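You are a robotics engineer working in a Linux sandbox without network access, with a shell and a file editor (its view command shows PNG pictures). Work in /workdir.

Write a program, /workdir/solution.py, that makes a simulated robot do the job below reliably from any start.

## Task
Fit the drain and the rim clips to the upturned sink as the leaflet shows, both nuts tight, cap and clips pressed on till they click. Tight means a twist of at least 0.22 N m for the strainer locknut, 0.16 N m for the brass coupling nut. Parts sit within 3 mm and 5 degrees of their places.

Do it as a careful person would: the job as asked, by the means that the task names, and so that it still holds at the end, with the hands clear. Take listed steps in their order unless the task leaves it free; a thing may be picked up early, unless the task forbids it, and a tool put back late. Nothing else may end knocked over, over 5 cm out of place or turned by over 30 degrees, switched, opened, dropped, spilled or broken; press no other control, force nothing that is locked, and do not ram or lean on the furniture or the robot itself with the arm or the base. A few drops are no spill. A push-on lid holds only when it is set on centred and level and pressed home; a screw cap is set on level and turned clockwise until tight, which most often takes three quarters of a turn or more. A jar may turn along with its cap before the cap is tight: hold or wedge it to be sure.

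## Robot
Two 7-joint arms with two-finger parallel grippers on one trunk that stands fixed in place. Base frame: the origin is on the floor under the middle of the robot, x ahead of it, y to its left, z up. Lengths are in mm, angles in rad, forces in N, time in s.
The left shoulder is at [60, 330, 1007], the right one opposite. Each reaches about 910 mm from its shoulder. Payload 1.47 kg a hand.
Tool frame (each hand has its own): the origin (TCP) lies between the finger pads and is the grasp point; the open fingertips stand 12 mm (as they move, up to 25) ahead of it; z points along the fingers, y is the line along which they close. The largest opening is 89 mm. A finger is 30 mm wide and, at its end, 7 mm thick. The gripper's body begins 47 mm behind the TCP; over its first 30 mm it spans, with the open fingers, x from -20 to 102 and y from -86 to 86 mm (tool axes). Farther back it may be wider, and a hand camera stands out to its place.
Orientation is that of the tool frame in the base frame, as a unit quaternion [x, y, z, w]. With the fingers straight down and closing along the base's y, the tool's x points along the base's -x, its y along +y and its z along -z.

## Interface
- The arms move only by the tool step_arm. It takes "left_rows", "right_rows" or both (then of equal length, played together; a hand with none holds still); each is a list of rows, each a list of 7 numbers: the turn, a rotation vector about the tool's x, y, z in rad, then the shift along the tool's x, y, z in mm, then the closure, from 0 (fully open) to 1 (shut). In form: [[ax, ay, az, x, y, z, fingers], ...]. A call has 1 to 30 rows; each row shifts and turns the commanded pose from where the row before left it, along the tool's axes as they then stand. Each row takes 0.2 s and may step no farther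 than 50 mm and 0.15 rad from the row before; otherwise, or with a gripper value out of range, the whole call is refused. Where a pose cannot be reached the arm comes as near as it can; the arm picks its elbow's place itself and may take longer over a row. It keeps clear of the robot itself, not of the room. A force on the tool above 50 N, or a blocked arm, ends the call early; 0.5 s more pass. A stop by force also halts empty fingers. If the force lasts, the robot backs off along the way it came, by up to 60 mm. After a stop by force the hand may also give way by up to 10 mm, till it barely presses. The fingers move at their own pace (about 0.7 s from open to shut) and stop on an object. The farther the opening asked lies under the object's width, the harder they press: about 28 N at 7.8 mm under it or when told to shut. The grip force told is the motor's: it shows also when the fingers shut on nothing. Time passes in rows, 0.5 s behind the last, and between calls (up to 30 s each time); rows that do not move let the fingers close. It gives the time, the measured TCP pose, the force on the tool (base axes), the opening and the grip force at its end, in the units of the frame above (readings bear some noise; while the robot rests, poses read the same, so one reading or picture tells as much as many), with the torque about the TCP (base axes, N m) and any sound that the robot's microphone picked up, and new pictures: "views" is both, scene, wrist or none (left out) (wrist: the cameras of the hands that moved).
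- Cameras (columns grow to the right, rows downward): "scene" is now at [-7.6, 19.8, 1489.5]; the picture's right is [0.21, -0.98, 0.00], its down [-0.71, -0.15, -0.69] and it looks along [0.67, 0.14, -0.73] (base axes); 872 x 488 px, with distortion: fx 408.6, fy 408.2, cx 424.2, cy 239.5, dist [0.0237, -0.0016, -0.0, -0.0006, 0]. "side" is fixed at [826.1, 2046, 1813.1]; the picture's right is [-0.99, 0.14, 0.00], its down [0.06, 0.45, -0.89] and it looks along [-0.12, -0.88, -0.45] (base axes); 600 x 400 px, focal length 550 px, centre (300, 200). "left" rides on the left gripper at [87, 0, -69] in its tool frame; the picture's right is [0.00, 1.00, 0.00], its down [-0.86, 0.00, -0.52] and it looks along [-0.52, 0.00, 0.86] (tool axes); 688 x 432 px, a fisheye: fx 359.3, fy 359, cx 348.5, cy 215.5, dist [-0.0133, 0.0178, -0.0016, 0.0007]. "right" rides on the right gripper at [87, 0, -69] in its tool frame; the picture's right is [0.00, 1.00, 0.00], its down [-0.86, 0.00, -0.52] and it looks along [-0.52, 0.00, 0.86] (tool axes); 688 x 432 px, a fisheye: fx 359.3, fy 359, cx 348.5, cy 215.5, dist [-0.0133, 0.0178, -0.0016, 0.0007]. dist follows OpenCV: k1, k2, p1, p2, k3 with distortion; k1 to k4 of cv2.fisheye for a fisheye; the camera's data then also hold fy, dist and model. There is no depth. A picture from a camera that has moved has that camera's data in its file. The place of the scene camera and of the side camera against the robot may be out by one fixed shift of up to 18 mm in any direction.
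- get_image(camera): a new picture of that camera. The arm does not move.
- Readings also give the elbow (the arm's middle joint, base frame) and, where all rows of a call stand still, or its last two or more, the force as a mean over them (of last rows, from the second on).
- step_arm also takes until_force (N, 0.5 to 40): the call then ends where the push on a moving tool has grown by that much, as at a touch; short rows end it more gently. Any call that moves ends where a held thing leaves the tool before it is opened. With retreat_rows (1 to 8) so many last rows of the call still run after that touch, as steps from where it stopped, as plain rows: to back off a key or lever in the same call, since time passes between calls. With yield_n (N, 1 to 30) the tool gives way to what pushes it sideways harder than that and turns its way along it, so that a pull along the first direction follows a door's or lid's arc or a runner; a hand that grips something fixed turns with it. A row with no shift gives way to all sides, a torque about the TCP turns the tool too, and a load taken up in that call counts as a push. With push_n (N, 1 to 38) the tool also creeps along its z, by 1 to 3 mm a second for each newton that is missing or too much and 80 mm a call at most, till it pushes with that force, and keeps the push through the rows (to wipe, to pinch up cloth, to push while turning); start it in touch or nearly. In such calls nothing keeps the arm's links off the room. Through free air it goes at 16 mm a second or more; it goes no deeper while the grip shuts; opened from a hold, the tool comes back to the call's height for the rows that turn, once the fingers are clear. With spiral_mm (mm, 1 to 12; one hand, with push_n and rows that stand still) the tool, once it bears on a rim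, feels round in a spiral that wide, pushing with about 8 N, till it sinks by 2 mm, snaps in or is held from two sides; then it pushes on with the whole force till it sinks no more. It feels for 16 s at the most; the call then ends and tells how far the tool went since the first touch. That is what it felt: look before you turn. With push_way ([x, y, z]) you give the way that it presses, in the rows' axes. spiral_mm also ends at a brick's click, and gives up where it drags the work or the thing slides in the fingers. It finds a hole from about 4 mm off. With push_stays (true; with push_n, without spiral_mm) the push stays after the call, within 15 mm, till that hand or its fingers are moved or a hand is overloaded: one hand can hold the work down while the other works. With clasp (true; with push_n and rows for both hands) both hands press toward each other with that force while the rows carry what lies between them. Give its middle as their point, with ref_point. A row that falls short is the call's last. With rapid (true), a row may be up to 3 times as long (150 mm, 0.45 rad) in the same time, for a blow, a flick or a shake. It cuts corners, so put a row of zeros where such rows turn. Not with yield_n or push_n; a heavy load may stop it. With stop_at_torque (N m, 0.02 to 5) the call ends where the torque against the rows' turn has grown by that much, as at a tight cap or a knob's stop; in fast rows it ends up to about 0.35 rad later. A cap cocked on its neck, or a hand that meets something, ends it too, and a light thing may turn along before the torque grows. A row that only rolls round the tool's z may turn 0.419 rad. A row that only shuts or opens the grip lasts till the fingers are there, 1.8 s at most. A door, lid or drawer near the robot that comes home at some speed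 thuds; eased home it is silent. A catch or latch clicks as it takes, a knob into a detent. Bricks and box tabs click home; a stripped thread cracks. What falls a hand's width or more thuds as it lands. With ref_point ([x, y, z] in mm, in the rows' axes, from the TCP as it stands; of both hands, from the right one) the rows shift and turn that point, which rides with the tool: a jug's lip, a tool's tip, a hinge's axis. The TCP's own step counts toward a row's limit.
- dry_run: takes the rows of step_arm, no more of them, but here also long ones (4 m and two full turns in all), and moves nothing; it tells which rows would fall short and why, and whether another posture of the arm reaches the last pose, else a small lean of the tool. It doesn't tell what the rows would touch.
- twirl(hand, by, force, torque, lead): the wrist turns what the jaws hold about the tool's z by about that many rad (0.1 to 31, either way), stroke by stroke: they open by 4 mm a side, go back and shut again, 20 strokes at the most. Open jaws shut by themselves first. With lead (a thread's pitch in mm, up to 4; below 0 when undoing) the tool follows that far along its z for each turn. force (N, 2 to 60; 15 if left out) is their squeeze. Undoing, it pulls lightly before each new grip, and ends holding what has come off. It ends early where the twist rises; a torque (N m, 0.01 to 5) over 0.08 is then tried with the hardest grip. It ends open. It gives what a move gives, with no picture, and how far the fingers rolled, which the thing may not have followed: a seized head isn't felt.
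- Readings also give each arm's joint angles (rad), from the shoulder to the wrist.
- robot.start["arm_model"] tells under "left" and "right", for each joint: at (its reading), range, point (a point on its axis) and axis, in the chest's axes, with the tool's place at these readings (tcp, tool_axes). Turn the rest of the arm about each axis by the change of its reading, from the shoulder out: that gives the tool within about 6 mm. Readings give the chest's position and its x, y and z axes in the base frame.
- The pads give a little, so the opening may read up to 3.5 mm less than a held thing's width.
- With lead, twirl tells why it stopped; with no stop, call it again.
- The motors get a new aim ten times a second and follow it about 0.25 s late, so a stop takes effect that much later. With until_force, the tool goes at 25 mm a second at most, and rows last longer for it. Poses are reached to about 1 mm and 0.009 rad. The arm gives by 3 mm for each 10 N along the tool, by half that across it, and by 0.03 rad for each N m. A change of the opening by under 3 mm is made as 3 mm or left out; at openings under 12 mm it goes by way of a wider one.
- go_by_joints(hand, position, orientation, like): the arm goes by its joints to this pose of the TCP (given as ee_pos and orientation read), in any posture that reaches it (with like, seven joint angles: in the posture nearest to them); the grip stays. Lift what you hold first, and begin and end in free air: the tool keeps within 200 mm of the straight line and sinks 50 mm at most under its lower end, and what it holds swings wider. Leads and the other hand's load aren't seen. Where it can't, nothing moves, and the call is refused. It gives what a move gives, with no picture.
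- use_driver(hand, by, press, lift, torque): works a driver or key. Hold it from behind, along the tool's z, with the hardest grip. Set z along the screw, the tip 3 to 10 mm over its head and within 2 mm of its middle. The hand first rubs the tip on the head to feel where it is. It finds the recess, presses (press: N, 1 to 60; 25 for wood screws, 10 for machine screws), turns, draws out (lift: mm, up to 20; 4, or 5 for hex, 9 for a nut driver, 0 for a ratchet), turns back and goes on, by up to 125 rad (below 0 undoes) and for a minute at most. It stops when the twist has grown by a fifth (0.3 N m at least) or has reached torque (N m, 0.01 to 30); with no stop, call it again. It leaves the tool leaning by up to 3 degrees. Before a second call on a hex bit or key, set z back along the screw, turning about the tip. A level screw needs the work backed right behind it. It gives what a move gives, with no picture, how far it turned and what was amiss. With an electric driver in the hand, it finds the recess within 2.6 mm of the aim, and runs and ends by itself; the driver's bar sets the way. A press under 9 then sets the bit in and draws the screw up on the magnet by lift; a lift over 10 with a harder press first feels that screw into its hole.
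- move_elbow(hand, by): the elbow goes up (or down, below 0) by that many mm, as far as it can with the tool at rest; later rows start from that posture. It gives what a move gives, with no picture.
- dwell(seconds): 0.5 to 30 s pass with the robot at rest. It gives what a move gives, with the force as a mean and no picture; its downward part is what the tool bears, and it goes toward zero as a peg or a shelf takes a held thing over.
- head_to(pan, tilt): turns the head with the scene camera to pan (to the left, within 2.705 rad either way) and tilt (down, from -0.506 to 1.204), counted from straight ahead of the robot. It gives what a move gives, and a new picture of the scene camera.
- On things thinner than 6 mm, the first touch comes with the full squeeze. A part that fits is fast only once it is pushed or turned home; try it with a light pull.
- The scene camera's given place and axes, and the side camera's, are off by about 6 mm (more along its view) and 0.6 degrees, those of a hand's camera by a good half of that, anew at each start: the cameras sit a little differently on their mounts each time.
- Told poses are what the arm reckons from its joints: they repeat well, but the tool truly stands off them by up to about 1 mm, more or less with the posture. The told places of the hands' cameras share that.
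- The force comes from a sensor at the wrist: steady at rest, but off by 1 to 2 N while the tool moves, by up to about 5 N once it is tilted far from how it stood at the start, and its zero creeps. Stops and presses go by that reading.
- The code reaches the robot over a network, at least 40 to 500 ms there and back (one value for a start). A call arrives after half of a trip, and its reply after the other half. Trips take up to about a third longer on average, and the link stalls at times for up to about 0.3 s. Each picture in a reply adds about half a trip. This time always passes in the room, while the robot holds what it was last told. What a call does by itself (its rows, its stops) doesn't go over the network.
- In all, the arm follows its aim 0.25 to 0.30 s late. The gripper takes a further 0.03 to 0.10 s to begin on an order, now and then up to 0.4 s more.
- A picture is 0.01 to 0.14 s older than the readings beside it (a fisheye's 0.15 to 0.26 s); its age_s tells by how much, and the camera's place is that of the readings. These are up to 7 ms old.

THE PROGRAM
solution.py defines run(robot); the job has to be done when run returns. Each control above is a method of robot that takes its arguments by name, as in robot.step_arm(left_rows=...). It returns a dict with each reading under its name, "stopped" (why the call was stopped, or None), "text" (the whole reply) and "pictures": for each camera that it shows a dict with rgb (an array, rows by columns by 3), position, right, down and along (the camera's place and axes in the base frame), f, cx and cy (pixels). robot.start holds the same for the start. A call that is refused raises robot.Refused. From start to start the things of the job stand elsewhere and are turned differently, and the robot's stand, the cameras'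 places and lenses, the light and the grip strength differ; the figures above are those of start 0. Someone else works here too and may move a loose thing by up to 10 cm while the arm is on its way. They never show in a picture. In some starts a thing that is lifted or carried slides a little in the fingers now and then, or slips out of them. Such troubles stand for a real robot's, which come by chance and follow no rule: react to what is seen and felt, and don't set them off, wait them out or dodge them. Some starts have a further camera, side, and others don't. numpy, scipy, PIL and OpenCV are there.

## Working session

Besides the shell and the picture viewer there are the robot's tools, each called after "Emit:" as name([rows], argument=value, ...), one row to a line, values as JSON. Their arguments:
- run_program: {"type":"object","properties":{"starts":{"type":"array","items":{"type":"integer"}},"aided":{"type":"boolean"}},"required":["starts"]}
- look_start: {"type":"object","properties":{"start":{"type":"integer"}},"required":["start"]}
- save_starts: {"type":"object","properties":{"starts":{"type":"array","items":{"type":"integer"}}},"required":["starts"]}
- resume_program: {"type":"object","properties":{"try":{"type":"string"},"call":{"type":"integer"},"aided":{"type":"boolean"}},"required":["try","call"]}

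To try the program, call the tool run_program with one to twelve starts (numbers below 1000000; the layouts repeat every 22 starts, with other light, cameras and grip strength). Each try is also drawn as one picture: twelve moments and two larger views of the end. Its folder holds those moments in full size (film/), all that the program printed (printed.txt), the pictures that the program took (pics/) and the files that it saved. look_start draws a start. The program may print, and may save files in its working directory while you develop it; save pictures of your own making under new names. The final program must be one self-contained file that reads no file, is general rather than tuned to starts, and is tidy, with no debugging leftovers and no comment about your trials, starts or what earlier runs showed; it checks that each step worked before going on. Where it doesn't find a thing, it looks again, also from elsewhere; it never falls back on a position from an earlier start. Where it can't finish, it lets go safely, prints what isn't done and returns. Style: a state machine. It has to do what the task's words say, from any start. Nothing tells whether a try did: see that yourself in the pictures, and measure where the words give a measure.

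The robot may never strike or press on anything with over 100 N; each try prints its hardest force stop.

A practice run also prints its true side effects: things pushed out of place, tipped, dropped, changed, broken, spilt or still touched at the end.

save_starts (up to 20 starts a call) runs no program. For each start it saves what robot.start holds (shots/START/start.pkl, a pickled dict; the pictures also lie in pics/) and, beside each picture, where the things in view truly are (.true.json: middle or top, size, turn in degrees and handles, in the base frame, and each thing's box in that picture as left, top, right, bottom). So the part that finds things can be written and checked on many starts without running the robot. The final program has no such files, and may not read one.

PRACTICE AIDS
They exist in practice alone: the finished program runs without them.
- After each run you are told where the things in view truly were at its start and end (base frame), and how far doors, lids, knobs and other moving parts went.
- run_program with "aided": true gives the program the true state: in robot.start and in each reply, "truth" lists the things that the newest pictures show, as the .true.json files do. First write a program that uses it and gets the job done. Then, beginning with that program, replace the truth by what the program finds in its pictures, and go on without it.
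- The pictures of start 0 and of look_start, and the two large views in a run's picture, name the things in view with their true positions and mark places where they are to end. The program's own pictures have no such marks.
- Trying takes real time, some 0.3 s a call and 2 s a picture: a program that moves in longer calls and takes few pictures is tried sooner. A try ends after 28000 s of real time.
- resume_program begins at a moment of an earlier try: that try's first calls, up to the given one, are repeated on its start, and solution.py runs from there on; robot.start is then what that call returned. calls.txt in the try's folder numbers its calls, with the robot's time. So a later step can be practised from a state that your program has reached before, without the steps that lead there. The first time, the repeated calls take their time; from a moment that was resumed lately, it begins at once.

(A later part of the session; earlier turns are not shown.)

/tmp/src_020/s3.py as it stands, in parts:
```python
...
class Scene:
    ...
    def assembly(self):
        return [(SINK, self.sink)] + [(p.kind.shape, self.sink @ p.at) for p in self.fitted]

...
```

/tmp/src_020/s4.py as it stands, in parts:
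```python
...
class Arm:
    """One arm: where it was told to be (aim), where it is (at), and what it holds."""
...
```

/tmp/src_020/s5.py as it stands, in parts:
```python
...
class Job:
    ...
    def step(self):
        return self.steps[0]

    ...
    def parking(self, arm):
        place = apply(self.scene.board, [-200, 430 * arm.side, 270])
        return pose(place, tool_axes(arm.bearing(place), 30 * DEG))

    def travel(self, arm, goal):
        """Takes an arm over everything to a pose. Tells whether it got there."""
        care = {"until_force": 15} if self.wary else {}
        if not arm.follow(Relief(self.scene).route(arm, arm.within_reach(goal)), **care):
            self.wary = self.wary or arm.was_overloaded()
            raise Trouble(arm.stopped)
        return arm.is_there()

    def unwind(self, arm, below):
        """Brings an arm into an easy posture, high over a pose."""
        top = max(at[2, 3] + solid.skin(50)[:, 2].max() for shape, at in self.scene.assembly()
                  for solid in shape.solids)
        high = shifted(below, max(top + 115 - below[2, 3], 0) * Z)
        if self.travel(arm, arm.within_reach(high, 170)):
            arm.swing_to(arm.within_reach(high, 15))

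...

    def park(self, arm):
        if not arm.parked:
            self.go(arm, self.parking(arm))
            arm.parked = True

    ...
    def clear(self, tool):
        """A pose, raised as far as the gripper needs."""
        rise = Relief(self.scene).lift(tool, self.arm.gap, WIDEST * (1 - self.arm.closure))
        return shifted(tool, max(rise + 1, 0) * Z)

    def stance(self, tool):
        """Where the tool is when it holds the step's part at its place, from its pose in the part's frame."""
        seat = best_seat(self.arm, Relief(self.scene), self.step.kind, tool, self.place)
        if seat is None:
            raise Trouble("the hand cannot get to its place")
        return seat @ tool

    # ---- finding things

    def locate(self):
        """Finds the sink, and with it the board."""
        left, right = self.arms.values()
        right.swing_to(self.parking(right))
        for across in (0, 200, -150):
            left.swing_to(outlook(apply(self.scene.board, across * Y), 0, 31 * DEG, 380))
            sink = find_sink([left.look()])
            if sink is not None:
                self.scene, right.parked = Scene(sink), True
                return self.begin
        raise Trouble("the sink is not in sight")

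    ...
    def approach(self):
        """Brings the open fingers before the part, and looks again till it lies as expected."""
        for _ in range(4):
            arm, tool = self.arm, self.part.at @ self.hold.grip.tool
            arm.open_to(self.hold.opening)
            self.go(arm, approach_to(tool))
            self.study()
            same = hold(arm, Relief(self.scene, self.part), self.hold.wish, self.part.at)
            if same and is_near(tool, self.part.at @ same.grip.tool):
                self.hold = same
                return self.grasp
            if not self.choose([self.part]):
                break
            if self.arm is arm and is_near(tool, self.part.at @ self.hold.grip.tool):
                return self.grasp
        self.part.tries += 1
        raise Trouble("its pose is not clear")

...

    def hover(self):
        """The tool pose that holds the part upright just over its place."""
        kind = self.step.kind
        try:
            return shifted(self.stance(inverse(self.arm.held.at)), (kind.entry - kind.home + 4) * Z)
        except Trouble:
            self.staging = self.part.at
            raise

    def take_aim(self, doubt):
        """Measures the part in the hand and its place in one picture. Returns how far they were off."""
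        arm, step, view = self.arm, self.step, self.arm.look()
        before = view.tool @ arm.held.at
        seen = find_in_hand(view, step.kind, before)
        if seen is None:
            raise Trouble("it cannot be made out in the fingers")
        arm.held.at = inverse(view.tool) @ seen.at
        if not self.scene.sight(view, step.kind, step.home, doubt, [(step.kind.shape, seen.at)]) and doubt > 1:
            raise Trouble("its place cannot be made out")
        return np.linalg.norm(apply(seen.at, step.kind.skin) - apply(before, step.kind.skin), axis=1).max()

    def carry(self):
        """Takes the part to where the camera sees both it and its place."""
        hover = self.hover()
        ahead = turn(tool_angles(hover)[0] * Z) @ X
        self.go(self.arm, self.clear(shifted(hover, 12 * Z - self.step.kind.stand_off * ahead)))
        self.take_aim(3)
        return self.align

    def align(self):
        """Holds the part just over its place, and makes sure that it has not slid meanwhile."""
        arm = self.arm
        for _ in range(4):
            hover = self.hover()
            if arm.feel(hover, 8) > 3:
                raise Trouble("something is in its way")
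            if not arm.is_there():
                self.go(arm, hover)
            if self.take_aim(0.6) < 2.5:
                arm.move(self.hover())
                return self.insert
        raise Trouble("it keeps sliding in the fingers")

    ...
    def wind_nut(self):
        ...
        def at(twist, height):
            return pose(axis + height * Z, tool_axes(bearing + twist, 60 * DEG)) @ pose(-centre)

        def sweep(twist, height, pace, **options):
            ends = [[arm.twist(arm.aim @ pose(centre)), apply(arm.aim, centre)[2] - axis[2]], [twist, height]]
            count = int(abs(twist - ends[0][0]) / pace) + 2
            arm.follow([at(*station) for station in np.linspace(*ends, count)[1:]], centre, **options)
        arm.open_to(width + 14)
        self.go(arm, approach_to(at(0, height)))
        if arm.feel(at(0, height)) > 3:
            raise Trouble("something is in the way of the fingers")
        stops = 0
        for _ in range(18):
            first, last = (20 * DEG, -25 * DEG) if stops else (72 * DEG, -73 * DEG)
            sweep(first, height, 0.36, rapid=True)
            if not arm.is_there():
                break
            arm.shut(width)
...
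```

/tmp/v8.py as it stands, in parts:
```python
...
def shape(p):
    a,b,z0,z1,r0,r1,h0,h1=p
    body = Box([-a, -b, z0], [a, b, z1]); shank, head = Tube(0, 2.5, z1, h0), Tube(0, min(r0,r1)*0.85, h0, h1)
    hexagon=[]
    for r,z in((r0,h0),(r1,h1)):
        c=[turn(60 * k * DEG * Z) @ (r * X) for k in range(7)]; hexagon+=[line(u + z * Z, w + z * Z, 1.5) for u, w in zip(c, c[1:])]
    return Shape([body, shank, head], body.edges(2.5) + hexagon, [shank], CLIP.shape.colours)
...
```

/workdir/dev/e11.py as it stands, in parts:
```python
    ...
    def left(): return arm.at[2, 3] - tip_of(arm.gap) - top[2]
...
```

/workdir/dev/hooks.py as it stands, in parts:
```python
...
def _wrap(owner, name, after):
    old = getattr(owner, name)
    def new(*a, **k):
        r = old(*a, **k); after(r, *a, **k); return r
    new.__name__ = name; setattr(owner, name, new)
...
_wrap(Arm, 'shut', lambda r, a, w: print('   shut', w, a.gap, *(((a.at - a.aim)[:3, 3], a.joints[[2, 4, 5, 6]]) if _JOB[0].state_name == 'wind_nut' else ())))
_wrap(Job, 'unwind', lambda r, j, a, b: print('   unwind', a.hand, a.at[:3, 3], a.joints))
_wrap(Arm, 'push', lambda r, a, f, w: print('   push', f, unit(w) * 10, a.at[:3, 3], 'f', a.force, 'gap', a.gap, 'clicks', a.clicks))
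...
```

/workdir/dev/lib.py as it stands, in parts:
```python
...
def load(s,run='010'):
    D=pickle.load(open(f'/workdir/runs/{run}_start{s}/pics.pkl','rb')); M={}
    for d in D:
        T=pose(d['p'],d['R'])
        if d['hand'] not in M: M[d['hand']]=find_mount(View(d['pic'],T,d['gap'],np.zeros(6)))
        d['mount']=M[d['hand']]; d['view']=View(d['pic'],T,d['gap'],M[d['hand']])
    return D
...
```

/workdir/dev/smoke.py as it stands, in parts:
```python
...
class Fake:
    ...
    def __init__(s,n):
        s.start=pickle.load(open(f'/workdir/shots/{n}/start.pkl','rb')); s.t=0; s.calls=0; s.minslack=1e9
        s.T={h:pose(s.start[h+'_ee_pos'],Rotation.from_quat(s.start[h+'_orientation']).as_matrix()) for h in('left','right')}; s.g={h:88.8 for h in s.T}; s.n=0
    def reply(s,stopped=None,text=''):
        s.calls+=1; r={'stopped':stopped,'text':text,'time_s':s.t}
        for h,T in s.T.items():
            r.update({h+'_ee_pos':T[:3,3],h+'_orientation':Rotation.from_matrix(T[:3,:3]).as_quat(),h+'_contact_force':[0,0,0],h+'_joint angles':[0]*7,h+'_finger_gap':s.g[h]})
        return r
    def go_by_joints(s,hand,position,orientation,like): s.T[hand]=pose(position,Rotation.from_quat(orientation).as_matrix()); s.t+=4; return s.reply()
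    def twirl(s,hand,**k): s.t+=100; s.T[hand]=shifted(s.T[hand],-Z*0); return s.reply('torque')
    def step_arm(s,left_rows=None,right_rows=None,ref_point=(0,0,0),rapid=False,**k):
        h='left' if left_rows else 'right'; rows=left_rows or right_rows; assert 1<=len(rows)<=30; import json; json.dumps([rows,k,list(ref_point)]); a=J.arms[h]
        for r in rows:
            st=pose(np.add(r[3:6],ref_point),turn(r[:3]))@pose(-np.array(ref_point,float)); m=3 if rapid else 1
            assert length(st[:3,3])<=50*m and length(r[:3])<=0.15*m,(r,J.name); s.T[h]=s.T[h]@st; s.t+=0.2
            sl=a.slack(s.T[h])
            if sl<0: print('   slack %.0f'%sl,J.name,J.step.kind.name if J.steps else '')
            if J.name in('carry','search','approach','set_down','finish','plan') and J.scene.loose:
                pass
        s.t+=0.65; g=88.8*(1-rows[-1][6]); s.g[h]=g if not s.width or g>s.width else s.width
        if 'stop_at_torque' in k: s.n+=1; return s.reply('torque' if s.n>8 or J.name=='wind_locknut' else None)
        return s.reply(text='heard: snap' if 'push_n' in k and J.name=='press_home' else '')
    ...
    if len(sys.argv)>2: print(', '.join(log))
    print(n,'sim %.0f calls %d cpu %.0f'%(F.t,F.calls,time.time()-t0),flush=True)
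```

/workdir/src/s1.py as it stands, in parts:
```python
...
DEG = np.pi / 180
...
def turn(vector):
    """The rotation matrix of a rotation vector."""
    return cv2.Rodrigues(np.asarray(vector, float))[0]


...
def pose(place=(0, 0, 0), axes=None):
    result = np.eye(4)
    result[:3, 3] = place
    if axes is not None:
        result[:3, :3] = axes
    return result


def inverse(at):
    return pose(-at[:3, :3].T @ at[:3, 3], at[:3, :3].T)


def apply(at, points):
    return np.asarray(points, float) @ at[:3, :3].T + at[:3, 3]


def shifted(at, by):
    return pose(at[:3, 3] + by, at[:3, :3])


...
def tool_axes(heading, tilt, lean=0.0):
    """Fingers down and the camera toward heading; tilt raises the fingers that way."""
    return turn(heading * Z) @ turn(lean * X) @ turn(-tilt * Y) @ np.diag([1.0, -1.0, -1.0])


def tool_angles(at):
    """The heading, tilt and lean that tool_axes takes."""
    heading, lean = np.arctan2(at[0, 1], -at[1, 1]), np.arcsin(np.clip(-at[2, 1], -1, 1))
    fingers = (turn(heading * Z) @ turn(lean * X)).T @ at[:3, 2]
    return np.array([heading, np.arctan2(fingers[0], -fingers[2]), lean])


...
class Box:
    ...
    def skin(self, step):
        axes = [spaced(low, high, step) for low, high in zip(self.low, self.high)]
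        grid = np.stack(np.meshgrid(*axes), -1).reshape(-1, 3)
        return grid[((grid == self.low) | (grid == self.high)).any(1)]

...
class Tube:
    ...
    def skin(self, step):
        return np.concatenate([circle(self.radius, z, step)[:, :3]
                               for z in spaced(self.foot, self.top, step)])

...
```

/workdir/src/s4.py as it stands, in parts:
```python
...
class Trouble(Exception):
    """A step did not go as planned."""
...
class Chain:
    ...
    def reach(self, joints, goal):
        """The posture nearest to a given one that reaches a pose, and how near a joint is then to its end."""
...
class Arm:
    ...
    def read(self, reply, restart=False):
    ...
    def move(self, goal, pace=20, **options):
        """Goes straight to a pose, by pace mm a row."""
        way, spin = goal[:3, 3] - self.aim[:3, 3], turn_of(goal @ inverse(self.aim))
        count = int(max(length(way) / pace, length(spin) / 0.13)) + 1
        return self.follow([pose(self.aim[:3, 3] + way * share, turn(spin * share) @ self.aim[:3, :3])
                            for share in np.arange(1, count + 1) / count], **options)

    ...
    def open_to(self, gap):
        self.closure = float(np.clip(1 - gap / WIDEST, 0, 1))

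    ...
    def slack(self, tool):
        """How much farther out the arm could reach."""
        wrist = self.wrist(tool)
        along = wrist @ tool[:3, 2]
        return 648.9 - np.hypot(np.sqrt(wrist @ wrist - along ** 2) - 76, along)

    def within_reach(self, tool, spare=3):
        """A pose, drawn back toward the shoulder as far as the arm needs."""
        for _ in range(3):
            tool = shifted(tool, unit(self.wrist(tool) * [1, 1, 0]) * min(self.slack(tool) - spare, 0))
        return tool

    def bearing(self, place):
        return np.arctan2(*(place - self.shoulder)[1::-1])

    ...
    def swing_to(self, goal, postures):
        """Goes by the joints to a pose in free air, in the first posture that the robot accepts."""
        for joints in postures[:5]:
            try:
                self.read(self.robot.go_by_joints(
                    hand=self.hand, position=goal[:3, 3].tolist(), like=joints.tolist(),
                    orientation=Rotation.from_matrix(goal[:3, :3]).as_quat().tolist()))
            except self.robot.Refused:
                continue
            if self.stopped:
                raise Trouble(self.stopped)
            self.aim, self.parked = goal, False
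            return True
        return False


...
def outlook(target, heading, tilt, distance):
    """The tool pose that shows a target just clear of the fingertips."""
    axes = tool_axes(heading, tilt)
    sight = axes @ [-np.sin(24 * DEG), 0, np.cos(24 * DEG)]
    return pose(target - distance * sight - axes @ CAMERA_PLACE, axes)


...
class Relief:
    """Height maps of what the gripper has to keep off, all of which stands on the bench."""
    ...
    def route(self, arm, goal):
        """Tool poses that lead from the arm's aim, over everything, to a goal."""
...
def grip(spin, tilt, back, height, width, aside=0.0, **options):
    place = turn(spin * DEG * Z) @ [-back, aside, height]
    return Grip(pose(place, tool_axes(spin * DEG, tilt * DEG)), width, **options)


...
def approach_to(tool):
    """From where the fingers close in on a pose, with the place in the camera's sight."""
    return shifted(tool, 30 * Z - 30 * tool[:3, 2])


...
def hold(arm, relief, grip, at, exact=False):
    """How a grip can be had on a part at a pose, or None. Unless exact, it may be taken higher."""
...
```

```bash
cd /workdir; python3 - <<'E'
p='src/s4.py'; s=open(p).read()
s=s.replace('''            self.aim, self.parked = goal, False
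            return True
        return False
''','''            self.aim, self.parked = goal, False
            return
        self.move(goal, 40)
''')
open(p,'w').write(s)
p='src/s5.py'; s=open(p).read()
i=s.index('    def unwind(self'); j=s.index('    def park(self')
s=s[:i]+'''    def change_posture(self, arm, poses, least):
        """Swings an arm, high over the first of some poses, into a posture with more leeway for them."""
        top = max(at[2, 3] + solid.skin(50)[:, 2].max() for shape, at in self.scene.assembly()
                  for solid in shape.solids)
        start, end = (arm.within_reach(shifted(at, max(top + 135 - at[2, 3], 0) * Z), 40)
                      for at in (arm.aim, poses[0]))
        postures = arm.postures([end, *poses], least)
        if postures:
            self.travel(arm, start)
            arm.swing_to(end, postures)

    def go(self, arm, goal, *then):
        """Takes an arm to a pose, in a posture from which it can go on through others."""
        way = Relief(self.scene).route(arm, arm.within_reach(goal))
        leeway = arm.leeway(arm.joints, [arm.aim, *way, *then])
        if leeway < (0.2 if arm.held else 0.4):
            self.change_posture(arm, [goal, *then], leeway + 0.1)
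        if not self.travel(arm, goal):
            self.change_posture(arm, [goal], 0)
            if not self.travel(arm, goal):
                raise Trouble("the arm fell short")

'''+s[j:]
s=s.replace('''        return seat @ tool

    # ---- finding things
''','''        return seat @ tool

    def way_on(self, tool):
        """The tool poses that lead there: one that shows the place past the part, one just over it, the last."""
        kind, seat = self.step.kind, self.stance(tool)
        hover = shifted(seat, (kind.entry - kind.home + 4) * Z)
        ahead = turn(tool_angles(hover)[0] * Z) @ X
        return self.clear(shifted(hover, 12 * Z - kind.stand_off * ahead)), hover, seat

    # ---- finding things
''')
s=s.replace('''        right.swing_to(self.parking(right))
        for across in (0, 200, -150):
            left.swing_to(outlook(apply(self.scene.board, across * Y), 0, 31 * DEG, 380))
''','''        right.swing_to(self.parking(right), right.postures([self.parking(right)]))
        for across in (0, 200, -150):
            tool = outlook(apply(self.scene.board, across * Y), 0, 31 * DEG, 380)
            left.swing_to(tool, left.postures([tool]))
''')
s=s.replace('''            arm, tool = self.arm, self.part.at @ self.hold.grip.tool
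            arm.open_to(self.hold.opening)
            self.go(arm, approach_to(tool))
''','''            arm, grip = self.arm, self.hold.grip
            tool = self.part.at @ grip.tool
            then = self.way_on(grip.tool) if self.staging is None else [self.staging @ grip.tool]
            arm.open_to(self.hold.opening)
            self.go(arm, approach_to(tool), tool, shifted(tool, 100 * Z), *then)
''')
i=s.index('    def hover(self):'); j=s.index('    def take_aim(')
s=s[:i]+'''    def way_ahead(self):
        """The way on for the part as it is held. If there is none, it is to go back where it lay."""
        try:
            return self.way_on(inverse(self.arm.held.at))
        except Trouble:
            self.staging = self.part.at
            raise

'''+s[j:]
s=s.replace('''        hover = self.hover()
        ahead = turn(tool_angles(hover)[0] * Z) @ X
        self.go(self.arm, self.clear(shifted(hover, 12 * Z - self.step.kind.stand_off * ahead)))
''','''        self.go(self.arm, *self.way_ahead())
''')
s=s.replace("            hover = self.hover()\n","            hover = self.way_ahead()[1]\n").replace("arm.move(self.hover())","arm.move(self.way_ahead()[1])")
s=s.replace("        self.go(arm, approach_to(at(0, height)))\n","        self.go(arm, approach_to(at(0, height)), at(72 * DEG, height), at(-73 * DEG, 0), at(72 * DEG, 0))\n")
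open(p,'w').write(s)

p='dev/hooks.py'; s=open(p).read()
s=s.replace("_wrap(Job, 'unwind', lambda r, j, a, b: print('   unwind', a.hand, a.at[:3, 3], a.joints))",
"_wrap(Arm, 'swing_to', lambda r, a, g, p: print('   swing', a.hand, a.at[:3, 3], a.joints, 'held' if a.held else '', 'off %.2f' % abs(p[0] - a.joints).max() if p else 'none'))")
open(p,'w').write(s)

p='dev/smoke.py'; s=open(p).read()
s=s.replace("s.g={h:88.8 for h in s.T}; s.n=0","s.g={h:88.8 for h in s.T}; s.n=0; s.q={h:np.array(s.start[h+'_joint angles']) for h in s.T}; s.least=9; s.swings=[]")
s=s.replace("h+'_joint angles':[0]*7","h+'_joint angles':s.q[h]")
s=s.replace("s.t+=4; return s.reply()","s.t+=4; s.q[hand]=np.array(like); s.swings.append(J.name+(':'+J.step.kind.name[:4] if J.steps else '')+('*' if J.arms[hand].held else '')); return s.reply()")
s=s.replace("s.T[h]=s.T[h]@st; s.t+=0.2\n","""s.t+=0.2
            q,lw=a.chain.reach(s.q[h],s.T[h]@st); q,lw=a.chain.reach(q,s.T[h]@st); s.least=min(s.least,lw)
            if lw<0: print('   short',J.name,J.step.kind.name if J.steps else '',h,q,lw); continue
            s.T[h]=s.T[h]@st; s.q[h]=q
""")
s=s.replace("print(n,'sim %.0f calls %d cpu %.0f'%(F.t,F.calls,time.time()-t0),flush=True)","print(n,'sim %.0f calls %d cpu %.0f least %.2f'%(F.t,F.calls,time.time()-t0,F.least),*F.swings[2:],flush=True)")
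open(p,'w').write(s)
E
(python3 dev/smoke.py "range(0,22,2)" > /tmp/sm0.txt 2>&1 &) ; python3 dev/smoke.py "range(1,22,2)" > /tmp/sm1.txt 2>&1; sleep 20; cat /tmp/sm0.txt /tmp/sm1.txt | grep -v fitted | cut -c1-220 | head -70
```

```text
   short wind_nut coupling nut left [ 0.02  1.4  -0.48  0.38 -1.59 -1.4   1.48] -inf
   short wind_nut coupling nut left [ 0.02  1.4  -0.48  0.38 -1.59 -1.4   1.48] -inf
   short wind_nut coupling nut left [ 0.02  1.4  -0.48  0.38 -1.59 -1.4   1.48] -inf
   short wind_nut coupling nut left [ 0.59  1.42  0.47  0.34  1.6  -1.41 -1.49] -inf
   short wind_nut coupling nut left [ 0.59  1.42  0.47  0.34  1.6  -1.41 -1.49] -inf
   short wind_nut coupling nut left [ 0.59  1.42  0.47  0.34  1.6  -1.41 -1.49] -inf
coupling nut, wind_nut: it is not tight yet
   short wind_nut coupling nut left [ 0.02  1.4  -0.48  0.38 -1.59 -1.4   1.48] -inf
   short wind_nut coupling nut left [ 0.02  1.4  -0.48  0.38 -1.59 -1.4   1.48] -inf
   short wind_nut coupling nut left [ 0.02  1.4  -0.48  0.38 -1.59 -1.4   1.48] -inf
   short wind_nut coupling nut left [ 0.59  1.42  0.47  0.34  1.6  -1.41 -1.49] -inf
   short wind_nut coupling nut left [ 0.59  1.42  0.47  0.34  1.6  -1.41 -1.49] -inf
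   short wind_nut coupling nut left [ 0.59  1.42  0.47  0.34  1.6  -1.41 -1.49] -inf
coupling nut, wind_nut: it is not tight yet
   short wind_nut coupling nut left [ 0.02  1.4  -0.48  0.38 -1.59 -1.4   1.48] -inf
   short wind_nut coupling nut left [ 0.02  1.4  -0.48  0.38 -1.59 -1.4   1.48] -inf
   short wind_nut coupling nut left [ 0.02  1.4  -0.48  0.38 -1.59 -1.4   1.48] -inf
   short wind_nut coupling nut left [ 0.59  1.42  0.47  0.34  1.6  -1.41 -1.49] -inf
   short wind_nut coupling nut left [ 0.59  1.42  0.47  0.34  1.6  -1.41 -1.49] -inf
   short wind_nut coupling nut left [ 0.59  1.42  0.47  0.34  1.6  -1.41 -1.49] -inf
coupling nut, wind_nut: it is not tight yet
   short wind_nut coupling nut left [ 0.02  1.4  -0.48  0.38 -1.59 -1.4   1.48] -inf
   short wind_nut coupling nut left [ 0.02  1.4  -0.48  0.38 -1.59 -1.4   1.48] -inf
   short wind_nut coupling nut left [ 0.02  1.4  -0.48  0.38 -1.59 -1.4   1.48] -inf
   short wind_nut coupling nut left [ 0.59  1.42  0.47  0.34  1.6  -1.41 -1.49] -inf
   short wind_nut coupling nut left [ 0.59  1.42  0.47  0.34  1.6  -1.41 -1.49] -inf
   short wind_nut coupling nut left [ 0.59  1.42  0.47  0.34  1.6  -1.41 -1.49] -inf
coupling nut, wind_nut: it is not tight yet
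   short wind_nut coupling nut left [ 0.02  1.4  -0.48  0.38 -1.59 -1.4   1.48] -inf
   short wind_nut coupling nut left [ 0.02  1.4  -0.48  0.38 -1.59 -1.4   1.48] -inf
   short wind_nut coupling nut left [ 0.02  1.4  -0.48  0.38 -1.59 -1.4   1.48] -inf
   short wind_nut coupling nut left [ 0.59  1.42  0.47  0.34  1.6  -1.41 -1.49] -inf
   short wind_nut coupling nut left [ 0.59  1.42  0.47  0.34  1.6  -1.41 -1.49] -inf
   short wind_nut coupling nut left [ 0.59  1.42  0.47  0.34  1.6  -1.41 -1.49] -inf
coupling nut, wind_nut: it is not tight yet
   short wind_nut coupling nut left [ 0.02  1.4  -0.48  0.38 -1.59 -1.4   1.48] -inf
   short wind_nut coupling nut left [ 0.02  1.4  -0.48  0.38 -1.59 -1.4   1.48] -inf
   short wind_nut coupling nut left [ 0.02  1.4  -0.48  0.38 -1.59 -1.4   1.48] -inf
   short wind_nut coupling nut left [ 0.59  1.42  0.47  0.34  1.6  -1.41 -1.49] -inf
   short wind_nut coupling nut left [ 0.59  1.42  0.47  0.34  1.6  -1.41 -1.49] -inf
   short wind_nut coupling nut left [ 0.59  1.42  0.47  0.34  1.6  -1.41 -1.49] -inf
coupling nut, wind_nut: it is not tight yet
   short wind_nut coupling nut left [ 0.02  1.4  -0.48  0.38 -1.59 -1.4   1.48] -inf
   short wind_nut coupling nut left [ 0.02  1.4  -0.48  0.38 -1.59 -1.4   1.48] -inf
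   short wind_nut coupling nut left [ 0.02  1.4  -0.48  0.38 -1.59 -1.4   1.48] -inf
   short wind_nut coupling nut left [ 0.59  1.42  0.47  0.34  1.6  -1.41 -1.49] -inf
   short wind_nut coupling nut left [ 0.59  1.42  0.47  0.34  1.6  -1.41 -1.49] -inf
   short wind_nut coupling nut left [ 0.59  1.42  0.47  0.34  1.6  -1.41 -1.49] -inf
coupling nut, wind_nut: it is not tight yet
   short wind_nut coupling nut left [ 0.02  1.4  -0.48  0.38 -1.59 -1.4   1.48] -inf
   short wind_nut coupling nut left [ 0.02  1.4  -0.48  0.38 -1.59 -1.4   1.48] -inf
   short wind_nut coupling nut left [ 0.02  1.4  -0.48  0.38 -1.59 -1.4   1.48] -inf
   short search cap left [-0.33  0.08  0.03  1.82  3.09 -0.63 -3.06] -0.037761416007770165
   short search cap left [-0.33  0.09  0.03  1.82  3.1  -0.63 -3.07] -0.04408204908132829
   short search cap left [-0.34  0.09  0.03  1.81  3.1  -0.63 -3.08] -0.050106694510752
   short search cap left [-0.28  0.05  0.07  1.81  3.06 -0.63 -3.02] -0.007336257139101132
   short search cap left [-0.28  0.05  0.07  1.81  3.06 -0.63 -3.02] -0.007336269495887393
   short search cap left [-0.28  0.05  0.07  1.81  3.06 -0.63 -3.02] -0.007336269495887837
   short search cap left [-0.28  0.05  0.07  1.81  3.06 -0.63 -3.02] -0.007336257139101132
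0 sim 831 calls 439 cpu 59 least -inf approach:tail wind_nut:coup wind_nut:coup wind_nut:coup wind_nut:coup wind_nut:coup wind_nut:coup wind_nut:coup wind_nut:coup search:cap press_home:cap finish
   short wind_nut coupling nut left [ 0.53  1.35  0.51  0.54  1.58 -1.61 -1.26] -inf
coupling nut, wind_nut: it is not tight yet
   short wind_nut coupling nut left [ 0.53  1.35  0.51  0.54  1.58 -1.61 -1.26] -inf
coupling nut, wind_nut: it is not tight yet
   short wind_nut coupling nut left [ 0.53  1.35  0.51  0.54  1.58 -1.61 -1.26] -inf
coupling nut, wind_nut: it is not tight yet
   short wind_nut coupling nut left [ 0.53  1.35  0.51  0.54  1.58 -1.61 -1.26] -inf
coupling nut, wind_nut: it is not tight yet
   short wind_nut coupling nut left [ 0.53  1.35  0.51  0.54  1.58 -1.61 -1.26] -inf
coupling nut, wind_nut: it is not tight yet
```

```bash
cd /workdir; for s in 44 50 53; do grep -A14 " wind_nut" runs/020_start$s/printed.txt | grep -v "^   >" | head -12 | cut -c1-150; echo; done
cat > /tmp/t.py <<'E'
exec(open('/workdir/dev/lib.py').read())
class R: start=pickle.load(open('/workdir/shots/0/start.pkl','rb'))
arm=Arm(R,'left')
for cy in (80,130,180):
  axis=np.array([710,cy,752+134+11.5]); b=arm.bearing(axis)
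  def at(tw,h): return pose(axis+h*Z,tool_axes(b+tw*DEG,60*DEG))@pose(-13*Z)
  print(cy,'slack',[round(arm.slack(at(t,5))) for t in (-73,-40,0,40,72)])
  for ext in (72,60,50):
    P=arm.postures([at(0,5)])
    for q in P[:15:2]:
        out=[]; j=q
        for a,bb in ((0,ext),(ext,-ext),(-ext,ext)):
            l=9
            for t in np.linspace(a,bb,15): j,lw=arm.chain.reach(j,at(t,5)); l=min(l,lw)
            out.append('%.2f'%l)
        print('  ',ext,q,out,j)
E
python3 /tmp/t.py
```

```text
491 wind_nut
   feel left 0.0 [699.1 133.9 913. ] f [-0.2 -0.4  0. ]  
   shut 54.60000000000001 54.7 [ 0.2 -0.3 -0. ] [-1.5  0.4  1.   1.3]
   shut 54.60000000000001 54.4 [ 0.1 -0.6  0.3] [-1.7  0.8  1.1  1.2]
   shut 54.60000000000001 54.7 [0.1 0.1 1.2] [-1.7  0.7  1.1  1.2]
   shut 54.60000000000001 54.7 [-0.3 -0.2  1.9] [-1.6  0.6  1.1  1.2]
   shut 54.60000000000001 54.1 [ 0.2 -0.5  2.9] [-1.7  0.7  1.1  1.2]
   not there [ 0.8 -0.4  4.8] [ 1.4  1.6 -1.6  1.4  0.6  1.1  1.2]
!! coupling nut, wind_nut: it is not tight yet
556 recover
558 inspect
   look 30 l [675.7 139.2 956.7] -15/60/0 q [-0.2  0.1 -0.5  0. ]

491 wind_nut
   unwind left [ 673.4  141.6 1087.9] [ 0.7  0.1 -0.3  2.1  0.8 -0.1 -0.7]
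   feel left 0.0 [698.7 134.2 913.4] f [ 0.4 -0.3  0.5]  
   shut 54.60000000000001 54.9 [ 0.6  0.7 -2. ] [-1.5  0.4  1.   1.3]
   shut 54.60000000000001 53.9 [0.2 0.6 0.1] [-1.7  0.8  1.1  1.1]
   shut 54.60000000000001 54.9 [-0.4  0.2  0.6] [-1.7  0.7  1.1  1.2]
   shut 54.60000000000001 54.9 [-0.2 -0.3  2.3] [-1.6  0.7  1.1  1.2]
   shut 54.60000000000001 54.2 [-0.1 -0.8  2.8] [-1.7  0.7  1.1  1.2]
   not there [ 0.5 -0.4  4.9] [ 1.4  1.6 -1.6  1.4  0.6  1.1  1.2]
!! coupling nut, wind_nut: it is not tight yet
575 recover
578 inspect

445 wind_nut
   feel left 0.0 [698.5  83.5 913. ] f [-0.6  0.1  0. ]  
   shut 54.60000000000001 54.4 [ 0.4 -0.1 -0.9] [-1.5  0.5  1.   1.3]
   shut 54.60000000000001 54.7 [-0.2  0.4 -2.1] [-1.6  0.6  1.1  1.2]
   shut 54.60000000000001 54.7 [-0.8 -0.4  0.9] [-1.6  0.6  1.1  1.2]
   shut 54.60000000000001 54.1 [-0.4  0.2  1.8] [-1.6  0.6  1.1  1.2]
   shut 54.60000000000001 54.7 [-0.3  0.5  1.7] [-1.6  0.6  1.1  1.2]
   shut 54.60000000000001 54.7 [-0.2  0.5  2.1] [-1.6  0.6  1.1  1.2]
   not there [ 0.4 -0.6  6.5] [ 1.4  1.6 -1.6  1.3  0.6  1.1  1.2]
!! coupling nut, wind_nut: it is not tight yet
526 recover
528 inspect

80 slack [58, 170, 214, 170, 62]
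   72 [ 0.37  0.56 -0.    2.08  0.   -0.54  0.  ] ['0.41', '0.42', '0.42'] [ 1.36  1.64 -1.67  1.25  0.73  1.13  1.2 ]
   72 [ 0.34  0.56  0.04  2.08  0.03 -0.54 -0.04] ['0.41', '0.42', '0.41'] [ 1.35  1.65 -1.68  1.24  0.73  1.13  1.2 ]
   72 [ 0.22  0.57  0.21  2.07  0.15 -0.54 -0.21] ['-inf', '-inf', '-inf'] [ 0.81  1.75  3.6   0.6  -1.53 -1.58 -1.96]
   72 [ 0.19  0.57  0.25  2.07  0.18 -0.55 -0.26] ['-inf', '-inf', '-inf'] [ 0.81  1.75  3.6   0.6  -1.53 -1.58 -1.96]
   72 [ 0.12  0.58  0.34  2.07  0.25 -0.55 -0.35] ['-inf', '-inf', '-inf'] [ 0.81  1.75  3.6   0.6  -1.53 -1.58 -1.96]
   72 [ 0.08  0.59  0.4   2.06  0.29 -0.56 -0.42] ['-inf', '-inf', '-inf'] [ 0.81  1.75  3.6   0.6  -1.53 -1.58 -1.96]
   72 [ 0.01  0.61  0.5   2.05  0.36 -0.57 -0.52] ['-inf', '-inf', '-inf'] [ 0.81  1.75  3.6   0.6  -1.53 -1.58 -1.96]
   72 [-0.11  0.67  0.68  2.03  0.49 -0.6  -0.73] ['-inf', '-inf', '-inf'] [ 0.59  1.35  0.5   0.54  1.58 -1.59 -1.28]
   60 [ 0.37  0.56 -0.    2.08  0.   -0.54  0.  ] ['0.42', '0.42', '0.42'] [ 1.49  1.64 -1.61  1.52  0.85  0.84  0.96]
   60 [ 0.34  0.56  0.04  2.08  0.03 -0.54 -0.04] ['0.42', '0.42', '0.42'] [ 1.49  1.64 -1.61  1.52  0.85  0.84  0.96]
   60 [ 0.22  0.57  0.21  2.07  0.15 -0.54 -0.21] ['-inf', '-inf', '-inf'] [ 0.66  1.44  0.51  0.29  1.56 -1.43 -1.51]
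   60 [ 0.19  0.57  0.25  2.07  0.18 -0.55 -0.26] ['-inf', '-inf', '-inf'] [ 0.66  1.44  0.51  0.29  1.56 -1.43 -1.51]
   60 [ 0.12  0.58  0.34  2.07  0.25 -0.55 -0.35] ['-inf', '-inf', '-inf'] [ 0.66  1.44  0.51  0.29  1.56 -1.43 -1.51]
   60 [ 0.08  0.59  0.4   2.06  0.29 -0.56 -0.42] ['-inf', '-inf', '-inf'] [ 0.66  1.44  0.51  0.29  1.56 -1.43 -1.51]
   60 [ 0.01  0.61  0.5   2.05  0.36 -0.57 -0.52] ['-inf', '-inf', '-inf'] [ 0.66  1.44  0.51  0.29  1.56 -1.43 -1.51]
   60 [-0.11  0.67  0.68  2.03  0.49 -0.6  -0.73] ['-inf', '-inf', '-inf'] [ 0.64  1.41  0.46  0.37  1.61 -1.42 -1.47]
   50 [ 0.37  0.56 -0.    2.08  0.   -0.54  0.  ] ['0.48', '0.48', '0.49'] [ 1.56  1.57 -1.51  1.68  0.95  0.59  0.74]
   50 [ 0.34  0.56  0.04  2.08  0.03 -0.54 -0.04] ['0.48', '0.48', '0.48'] [ 1.56  1.58 -1.52  1.68  0.97  0.6   0.73]
   50 [ 0.22  0.57  0.21  2.07  0.15 -0.54 -0.21] ['0.50', '0.50', '0.52'] [ 0.74  1.32 -0.1   0.47  2.15 -1.14 -1.57]
   50 [ 0.19  0.57  0.25  2.07  0.18 -0.55 -0.26] ['0.50', '0.49', '0.48'] [ 1.56  1.58 -1.52  1.68  0.97  0.6   0.73]
   50 [ 0.12  0.58  0.34  2.07  0.25 -0.55 -0.35] ['0.48', '0.47', '0.48'] [ 1.56  1.58 -1.52  1.68  0.97  0.6   0.73]
   50 [ 0.08  0.59  0.4   2.06  0.29 -0.56 -0.42] ['0.46', '0.46', '0.51'] [ 0.74  1.32 -0.1   0.47  2.15 -1.14 -1.56]
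   50 [ 0.01  0.61  0.5   2.05  0.36 -0.57 -0.52] ['0.44', '0.44', '0.51'] [ 0.72  1.31 -0.03  0.48  2.08 -1.15 -1.55]
   50 [-0.11  0.67  0.68  2.03  0.49 -0.6  -0.73] ['0.40', '0.39', '0.46'] [ 0.68  1.3   0.18  0.51  1.87 -1.2  -1.5 ]
130 slack [73, 186, 230, 186, 77]
   72 [ 0.3   0.52 -0.    2.14  0.   -0.57 -0.  ] ['-inf', '-inf', '-inf'] [ 0.69  1.63  3.56  0.32 -1.48 -1.6  -1.81]
   72 [ 0.27  0.52  0.04  2.14  0.03 -0.57 -0.04] ['-inf', '-inf', '-inf'] [ 0.69  1.63  3.56  0.32 -1.48 -1.6  -1.81]
   72 [ 0.13  0.53  0.23  2.14  0.15 -0.58 -0.21] ['-inf', '-inf', '-inf'] [ 0.69  1.63  3.56  0.32 -1.48 -1.6  -1.81]
   72 [ 0.1   0.53  0.27  2.14  0.17 -0.58 -0.25] ['-inf', '-inf', '-inf'] [ 0.69  1.63  3.56  0.32 -1.48 -1.6  -1.81]
   72 [ 0.02  0.55  0.37  2.13  0.24 -0.59 -0.35] ['-inf', '-inf', '-inf'] [ 0.69  1.63  3.56  0.32 -1.48 -1.6  -1.81]
   72 [-0.03  0.56  0.45  2.13  0.29 -0.59 -0.42] ['-inf', '-inf', '-inf'] [ 0.69  1.63  3.56  0.32 -1.48 -1.6  -1.81]
   72 [-0.09  0.58  0.53  2.12  0.35 -0.6  -0.51] ['-inf', '-inf', '-inf'] [ 0.69  1.63  3.56  0.32 -1.48 -1.6  -1.81]
   72 [-0.23  0.64  0.73  2.1   0.48 -0.64 -0.71] ['-inf', '-inf', '-inf'] [ 0.69  1.63  3.56  0.32 -1.48 -1.6  -1.81]
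   60 [ 0.3   0.52 -0.    2.14  0.   -0.57 -0.  ] ['-inf', '-inf', '-inf'] [ 0.57  1.52  1.59  0.22  0.51 -1.56 -1.61]
   60 [ 0.27  0.52  0.04  2.14  0.03 -0.57 -0.04] ['-inf', '-inf', '-inf'] [ 0.57  1.52  1.59  0.22  0.51 -1.56 -1.61]
   60 [ 0.13  0.53  0.23  2.14  0.15 -0.58 -0.21] ['-inf', '-inf', '-inf'] [ 0.57  1.52  1.61  0.22  0.49 -1.56 -1.62]
   60 [ 0.1   0.53  0.27  2.14  0.17 -0.58 -0.25] ['-inf', '-inf', '-inf'] [ 0.57  1.52  1.62  0.22  0.49 -1.56 -1.62]
   60 [ 0.02  0.55  0.37  2.13  0.24 -0.59 -0.35] ['-inf', '-inf', '-inf'] [ 0.57  1.52  1.63  0.22  0.48 -1.56 -1.62]
   60 [-0.03  0.56  0.45  2.13  0.29 -0.59 -0.42] ['-inf', '-inf', '-inf'] [ 0.57  1.52  1.63  0.22  0.47 -1.56 -1.62]
   60 [-0.09  0.58  0.53  2.12  0.35 -0.6  -0.51] ['-inf', '-inf', '-inf'] [ 0.57  1.52  1.64  0.22  0.46 -1.56 -1.62]
   60 [-0.23  0.64  0.73  2.1   0.48 -0.64 -0.71] ['-inf', '-inf', '-inf'] [ 0.57  1.52  1.66  0.22  0.45 -1.56 -1.63]
   50 [ 0.3   0.52 -0.    2.14  0.   -0.57 -0.  ] ['0.64', '0.64', '0.64'] [ 0.76  1.12 -0.22  0.88  2.16 -1.02 -1.38]
   50 [ 0.27  0.52  0.04  2.14  0.03 -0.57 -0.04] ['0.64', '0.64', '0.64'] [ 0.76  1.12 -0.22  0.88  2.16 -1.02 -1.38]
   50 [ 0.13  0.53  0.23  2.14  0.15 -0.58 -0.21] ['0.59', '0.49', '0.49'] [ 0.76  1.12 -0.22  0.88  2.16 -1.02 -1.38]
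   50 [ 0.1   0.53  0.27  2.14  0.17 -0.58 -0.25] ['0.57', '0.50', '0.50'] [ 0.76  1.12 -0.21  0.88  2.16 -1.02 -1.38]
   50 [ 0.02  0.55  0.37  2.13  0.24 -0.59 -0.35] ['0.53', '0.53', '0.54'] [ 0.74  1.12 -0.18  0.89  2.13 -1.03 -1.37]
   50 [-0.03  0.56  0.45  2.13  0.29 -0.59 -0.42] ['0.50', '0.50', '0.58'] [ 0.72  1.11 -0.12  0.89  2.07 -1.05 -1.35]
   50 [-0.09  0.58  0.53  2.12  0.35 -0.6  -0.51] ['0.46', '0.46', '0.58'] [ 0.67  1.11 -0.01  0.9   1.97 -1.08 -1.32]
   50 [-0.23  0.64  0.73  2.1   0.48 -0.64 -0.71] ['0.38', '0.38', '0.50'] [ 0.58  1.11  0.21  0.92  1.78 -1.16 -1.28]
180 slack [85, 199, 243, 199, 89]
   72 [ 0.23  0.49 -0.    2.2   0.   -0.59 -0.  ] ['-inf', '-inf', '-inf'] [ 0.47  1.36  0.52  0.51  1.58 -1.61 -1.29]
   72 [ 0.19  0.49  0.05  2.2   0.03 -0.59 -0.04] ['-inf', '-inf', '-inf'] [ 0.47  1.36  0.52  0.51  1.58 -1.61 -1.29]
   72 [ 0.04  0.5   0.25  2.19  0.15 -0.6  -0.21] ['-inf', '-inf', '-inf'] [ 0.47  1.36  0.52  0.51  1.58 -1.61 -1.29]
   72 [ 0.01  0.51  0.28  2.19  0.17 -0.6  -0.24] ['-inf', '-inf', '-inf'] [ 0.47  1.36  0.52  0.51  1.58 -1.61 -1.29]
   72 [-0.07  0.52  0.39  2.19  0.24 -0.61 -0.34] ['-inf', '-inf', '-inf'] [ 0.47  1.36  0.52  0.51  1.58 -1.61 -1.29]
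   72 [-0.14  0.54  0.48  2.18  0.29 -0.62 -0.42] ['-inf', '-inf', '-inf'] [ 0.47  1.36  0.52  0.51  1.58 -1.61 -1.29]
   72 [-0.2   0.56  0.56  2.18  0.34 -0.63 -0.5 ] ['-inf', '-inf', '-inf'] [ 0.47  1.36  0.52  0.51  1.58 -1.61 -1.29]
   72 [-0.34  0.63  0.76  2.15  0.46 -0.66 -0.7 ] ['-inf', '-inf', '-inf'] [ 0.47  1.36  0.52  0.51  1.58 -1.61 -1.29]
   60 [ 0.23  0.49 -0.    2.2   0.   -0.59 -0.  ] ['-inf', '-inf', '-inf'] [ 0.48  1.33  0.47  0.54  1.61 -1.43 -1.38]
   60 [ 0.19  0.49  0.05  2.2   0.03 -0.59 -0.04] ['-inf', '-inf', '-inf'] [ 0.48  1.33  0.46  0.54  1.61 -1.43 -1.38]
   60 [ 0.04  0.5   0.25  2.19  0.15 -0.6  -0.21] ['-inf', '-inf', '-inf'] [ 0.48  1.33  0.47  0.54  1.6  -1.43 -1.38]
   60 [ 0.01  0.51  0.28  2.19  0.17 -0.6  -0.24] ['-inf', '-inf', '-inf'] [ 0.48  1.33  0.47  0.54  1.61 -1.43 -1.38]
   60 [-0.07  0.52  0.39  2.19  0.24 -0.61 -0.34] ['-inf', '-inf', '-inf'] [ 0.45  1.48  1.18  0.36  0.91 -1.57 -1.52]
   60 [-0.14  0.54  0.48  2.18  0.29 -0.62 -0.42] ['-inf', '-inf', '-inf'] [ 0.45  1.47  1.16  0.36  0.93 -1.56 -1.51]
   60 [-0.2   0.56  0.56  2.18  0.34 -0.63 -0.5 ] ['-inf', '-inf', '-inf'] [ 0.45  1.47  1.15  0.36  0.94 -1.56 -1.51]
   60 [-0.34  0.63  0.76  2.15  0.46 -0.66 -0.7 ] ['-inf', '-inf', '-inf'] [ 0.45  1.48  1.17  0.36  0.92 -1.57 -1.52]
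   50 [ 0.23  0.49 -0.    2.2   0.   -0.59 -0.  ] ['0.68', '0.66', '0.66'] [ 0.71  1.04 -0.22  1.05  2.11 -0.99 -1.29]
   50 [ 0.19  0.49  0.05  2.2   0.03 -0.59 -0.04] ['0.67', '0.67', '0.67'] [ 0.71  1.04 -0.21  1.05  2.1  -0.99 -1.29]
   50 [ 0.04  0.5   0.25  2.19  0.15 -0.6  -0.21] ['0.59', '0.49', '0.49'] [-0.48  1.16  1.4   1.82 -2.18  1.72  1.96]
   50 [ 0.01  0.51  0.28  2.19  0.17 -0.6  -0.24] ['0.58', '0.50', '0.50'] [-0.47  1.13  1.38  1.81 -2.15  1.7   1.97]
   50 [-0.07  0.52  0.39  2.19  0.24 -0.61 -0.34] ['0.53', '0.53', '0.53'] [ 0.68  1.03 -0.14  1.05  2.05 -1.01 -1.26]
   50 [-0.14  0.54  0.48  2.18  0.29 -0.62 -0.42] ['0.49', '0.49', '0.58'] [ 0.64  1.03 -0.07  1.06  1.98 -1.04 -1.24]
   50 [-0.2   0.56  0.56  2.18  0.34 -0.63 -0.5 ] ['0.46', '0.46', '0.58'] [ 0.6   1.03  0.02  1.07  1.9  -1.08 -1.22]
   50 [-0.34  0.63  0.76  2.15  0.46 -0.66 -0.7 ] ['0.37', '0.37', '0.49'] [ 0.48  1.04  0.25  1.08  1.71 -1.17 -1.18]
```

```bash
cd /workdir; for s in 44 53; do awk '/ wind_nut/{f=1} /coupling nut fitted/{f=0} f' runs/020_start$s/printed.txt | grep -v "look\|recover\|inspect" | cut -c1-150 | head -36; grep "on_place coupling" runs/020_start$s/printed.txt | head -1; echo; done; grep -n "" runs/020_start44/calls.txt | sed -n 200,215p | cut -c1-200
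```

```text
491 wind_nut
   feel left 0.0 [699.1 133.9 913. ] f [-0.2 -0.4  0. ]  
   shut 54.60000000000001 54.7 [ 0.2 -0.3 -0. ] [-1.5  0.4  1.   1.3]
   shut 54.60000000000001 54.4 [ 0.1 -0.6  0.3] [-1.7  0.8  1.1  1.2]
   shut 54.60000000000001 54.7 [0.1 0.1 1.2] [-1.7  0.7  1.1  1.2]
   shut 54.60000000000001 54.7 [-0.3 -0.2  1.9] [-1.6  0.6  1.1  1.2]
   shut 54.60000000000001 54.1 [ 0.2 -0.5  2.9] [-1.7  0.7  1.1  1.2]
   not there [ 0.8 -0.4  4.8] [ 1.4  1.6 -1.6  1.4  0.6  1.1  1.2]
!! coupling nut, wind_nut: it is not tight yet
   on_place coupling nut [709.7 132.3 900.3] sl 1 sc 0.75 err [-0.3  0.3  1.3] tilt 0
560 wind_nut
   feel left 0.0 [698.9 135.7 909.3] f [-0.6 -0.3 -0.1]  
   shut 54.60000000000001 54.4 [ 0.1 -0.7 -0.7] [-1.6  0.6  1.1  1.2]
   shut 54.60000000000001 54.7 [-0.   0.5 -0.6] [-1.6  0.7  1.1  1.2]
   shut 54.60000000000001 54.1 [-0.5 -0.3  1.7] [-1.7  0.7  1.1  1.2]
   shut 54.60000000000001 54.7 [-0.7 -0.2  1.9] [-1.6  0.7  1.1  1.2]
   not there [-0.8 -0.8  2.9] [ 1.4  1.6 -1.7  1.4  0.7  1.1  1.2]
!! coupling nut, wind_nut: it is not tight yet
   on_place coupling nut [708.3 131.6 895.9] sl 2 sc 0.77 err [ 0.3 -0.4 -0.1] tilt 0
622 wind_nut
   feel left 0.0 [697.9 134.5 905.6] f [-0.6 -0.5 -0.1]  
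   shut 54.60000000000001 54.1 [0.  0.4 0.2] [-1.6  0.7  1.1  1.2]
   shut 54.60000000000001 54.7 [ 0.6 -0.5  1.3] [-1.6  0.7  1.1  1.2]
   > 643.8  stopped in row 12 (left hand): the torque grew by the amount asked; the commanded pose is now the measured one
   shut 54.60000000000001 54.7 [ 0.1 -0.3 -0.6] [-1.3  2.1  0.3 -0.8]
   > 649.2  stopped in row 4 (left hand): the torque grew by the amount asked; the commanded pose is now the measured one
   unwind left [ 675.3  139.4 1088.2] [ 1.2  0.1 -0.8  2.1  0.8 -0.1 -0.6]
   on_place coupling nut [710.2 130.9 896.4] sl 9 sc 0.79 err [ 1.2 -0.1  1.4] tilt 0
   on_place coupling nut [710.  130.5 904.5] sl 0 sc 0.85 err [-1.   0.5  0.5] tilt 0

445 wind_nut
   feel left 0.0 [698.5  83.5 913. ] f [-0.6  0.1  0. ]  
   shut 54.60000000000001 54.4 [ 0.4 -0.1 -0.9] [-1.5  0.5  1.   1.3]
   shut 54.60000000000001 54.7 [-0.2  0.4 -2.1] [-1.6  0.6  1.1  1.2]
   shut 54.60000000000001 54.7 [-0.8 -0.4  0.9] [-1.6  0.6  1.1  1.2]
   shut 54.60000000000001 54.1 [-0.4  0.2  1.8] [-1.6  0.6  1.1  1.2]
   shut 54.60000000000001 54.7 [-0.3  0.5  1.7] [-1.6  0.6  1.1  1.2]
   shut 54.60000000000001 54.7 [-0.2  0.5  2.1] [-1.6  0.6  1.1  1.2]
   not there [ 0.4 -0.6  6.5] [ 1.4  1.6 -1.6  1.3  0.6  1.1  1.2]
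!! coupling nut, wind_nut: it is not tight yet
   on_place coupling nut [708.6  82.1 899.3] sl 0 sc 0.65 err [-0.4  0.1  0.3] tilt 0
530 wind_nut
   feel left 0.0 [698.5  86.4 908.1] f [-0.8 -0.1 -0.1]  
   shut 54.60000000000001 54.7 [ 0.7 -0.2 -0.4] [-1.6  0.6  1.1  1.3]
   shut 54.60000000000001 54.4 [0.7 0.5 0. ] [-1.6  0.6  1.1  1.2]
   shut 54.60000000000001 54.4 [-0.2 -0.3 -0.5] [-1.6  0.6  1.1  1.2]
   shut 54.60000000000001 54.4 [0.4 0.3 0.8] [-1.6  0.6  1.1  1.2]
   shut 54.60000000000001 54.4 [0.1 0.6 1.8] [-1.6  0.6  1.1  1.2]
   shut 54.60000000000001 54.7 [ 0.1 -0.9  2.8] [-1.6  0.6  1.1  1.2]
   > 596.1  stopped in row 17 (left hand): the torque grew by the amount asked; the commanded pose is now the measured one
   shut 54.60000000000001 54.7 [-0.2 -0.9  0.7] [-1.1  2.1  0.1 -1. ]
   > 601.6  stopped in row 3 (left hand): the torque grew by the amount asked; the commanded pose is now the measured one
   unwind left [ 673.7   91.4 1088.2] [ 1.   0.2 -0.5  2.   0.8 -0.1 -0.7]
   on_place coupling nut [708.7  81.4 894.5] sl 1 sc 0.72 err [-0.3 -0.6 -0.5] tilt 0
   on_place coupling nut [708.9  79.8 904.4] sl 2 sc 0.70 err [-0.1 -0.2  0.4] tilt 0

200:200 419.2 s step_arm
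201:201 420.0 s step_arm
202:202 420.9 s step_arm
203:203 422.1 s step_arm
204:204 423.0 s step_arm
205:205 423.8 s step_arm
206:206 424.7 s step_arm
207:207 425.5 s step_arm
208:208 426.4 s step_arm
209:209 427.2 s step_arm
210:210 428.1 s step_arm
211:211 429.1 s step_arm
212:212 430.1 s step_arm
213:213 431.0 s step_arm
214:214 432.0 s step_arm
215:215 433.7 s step_arm
```

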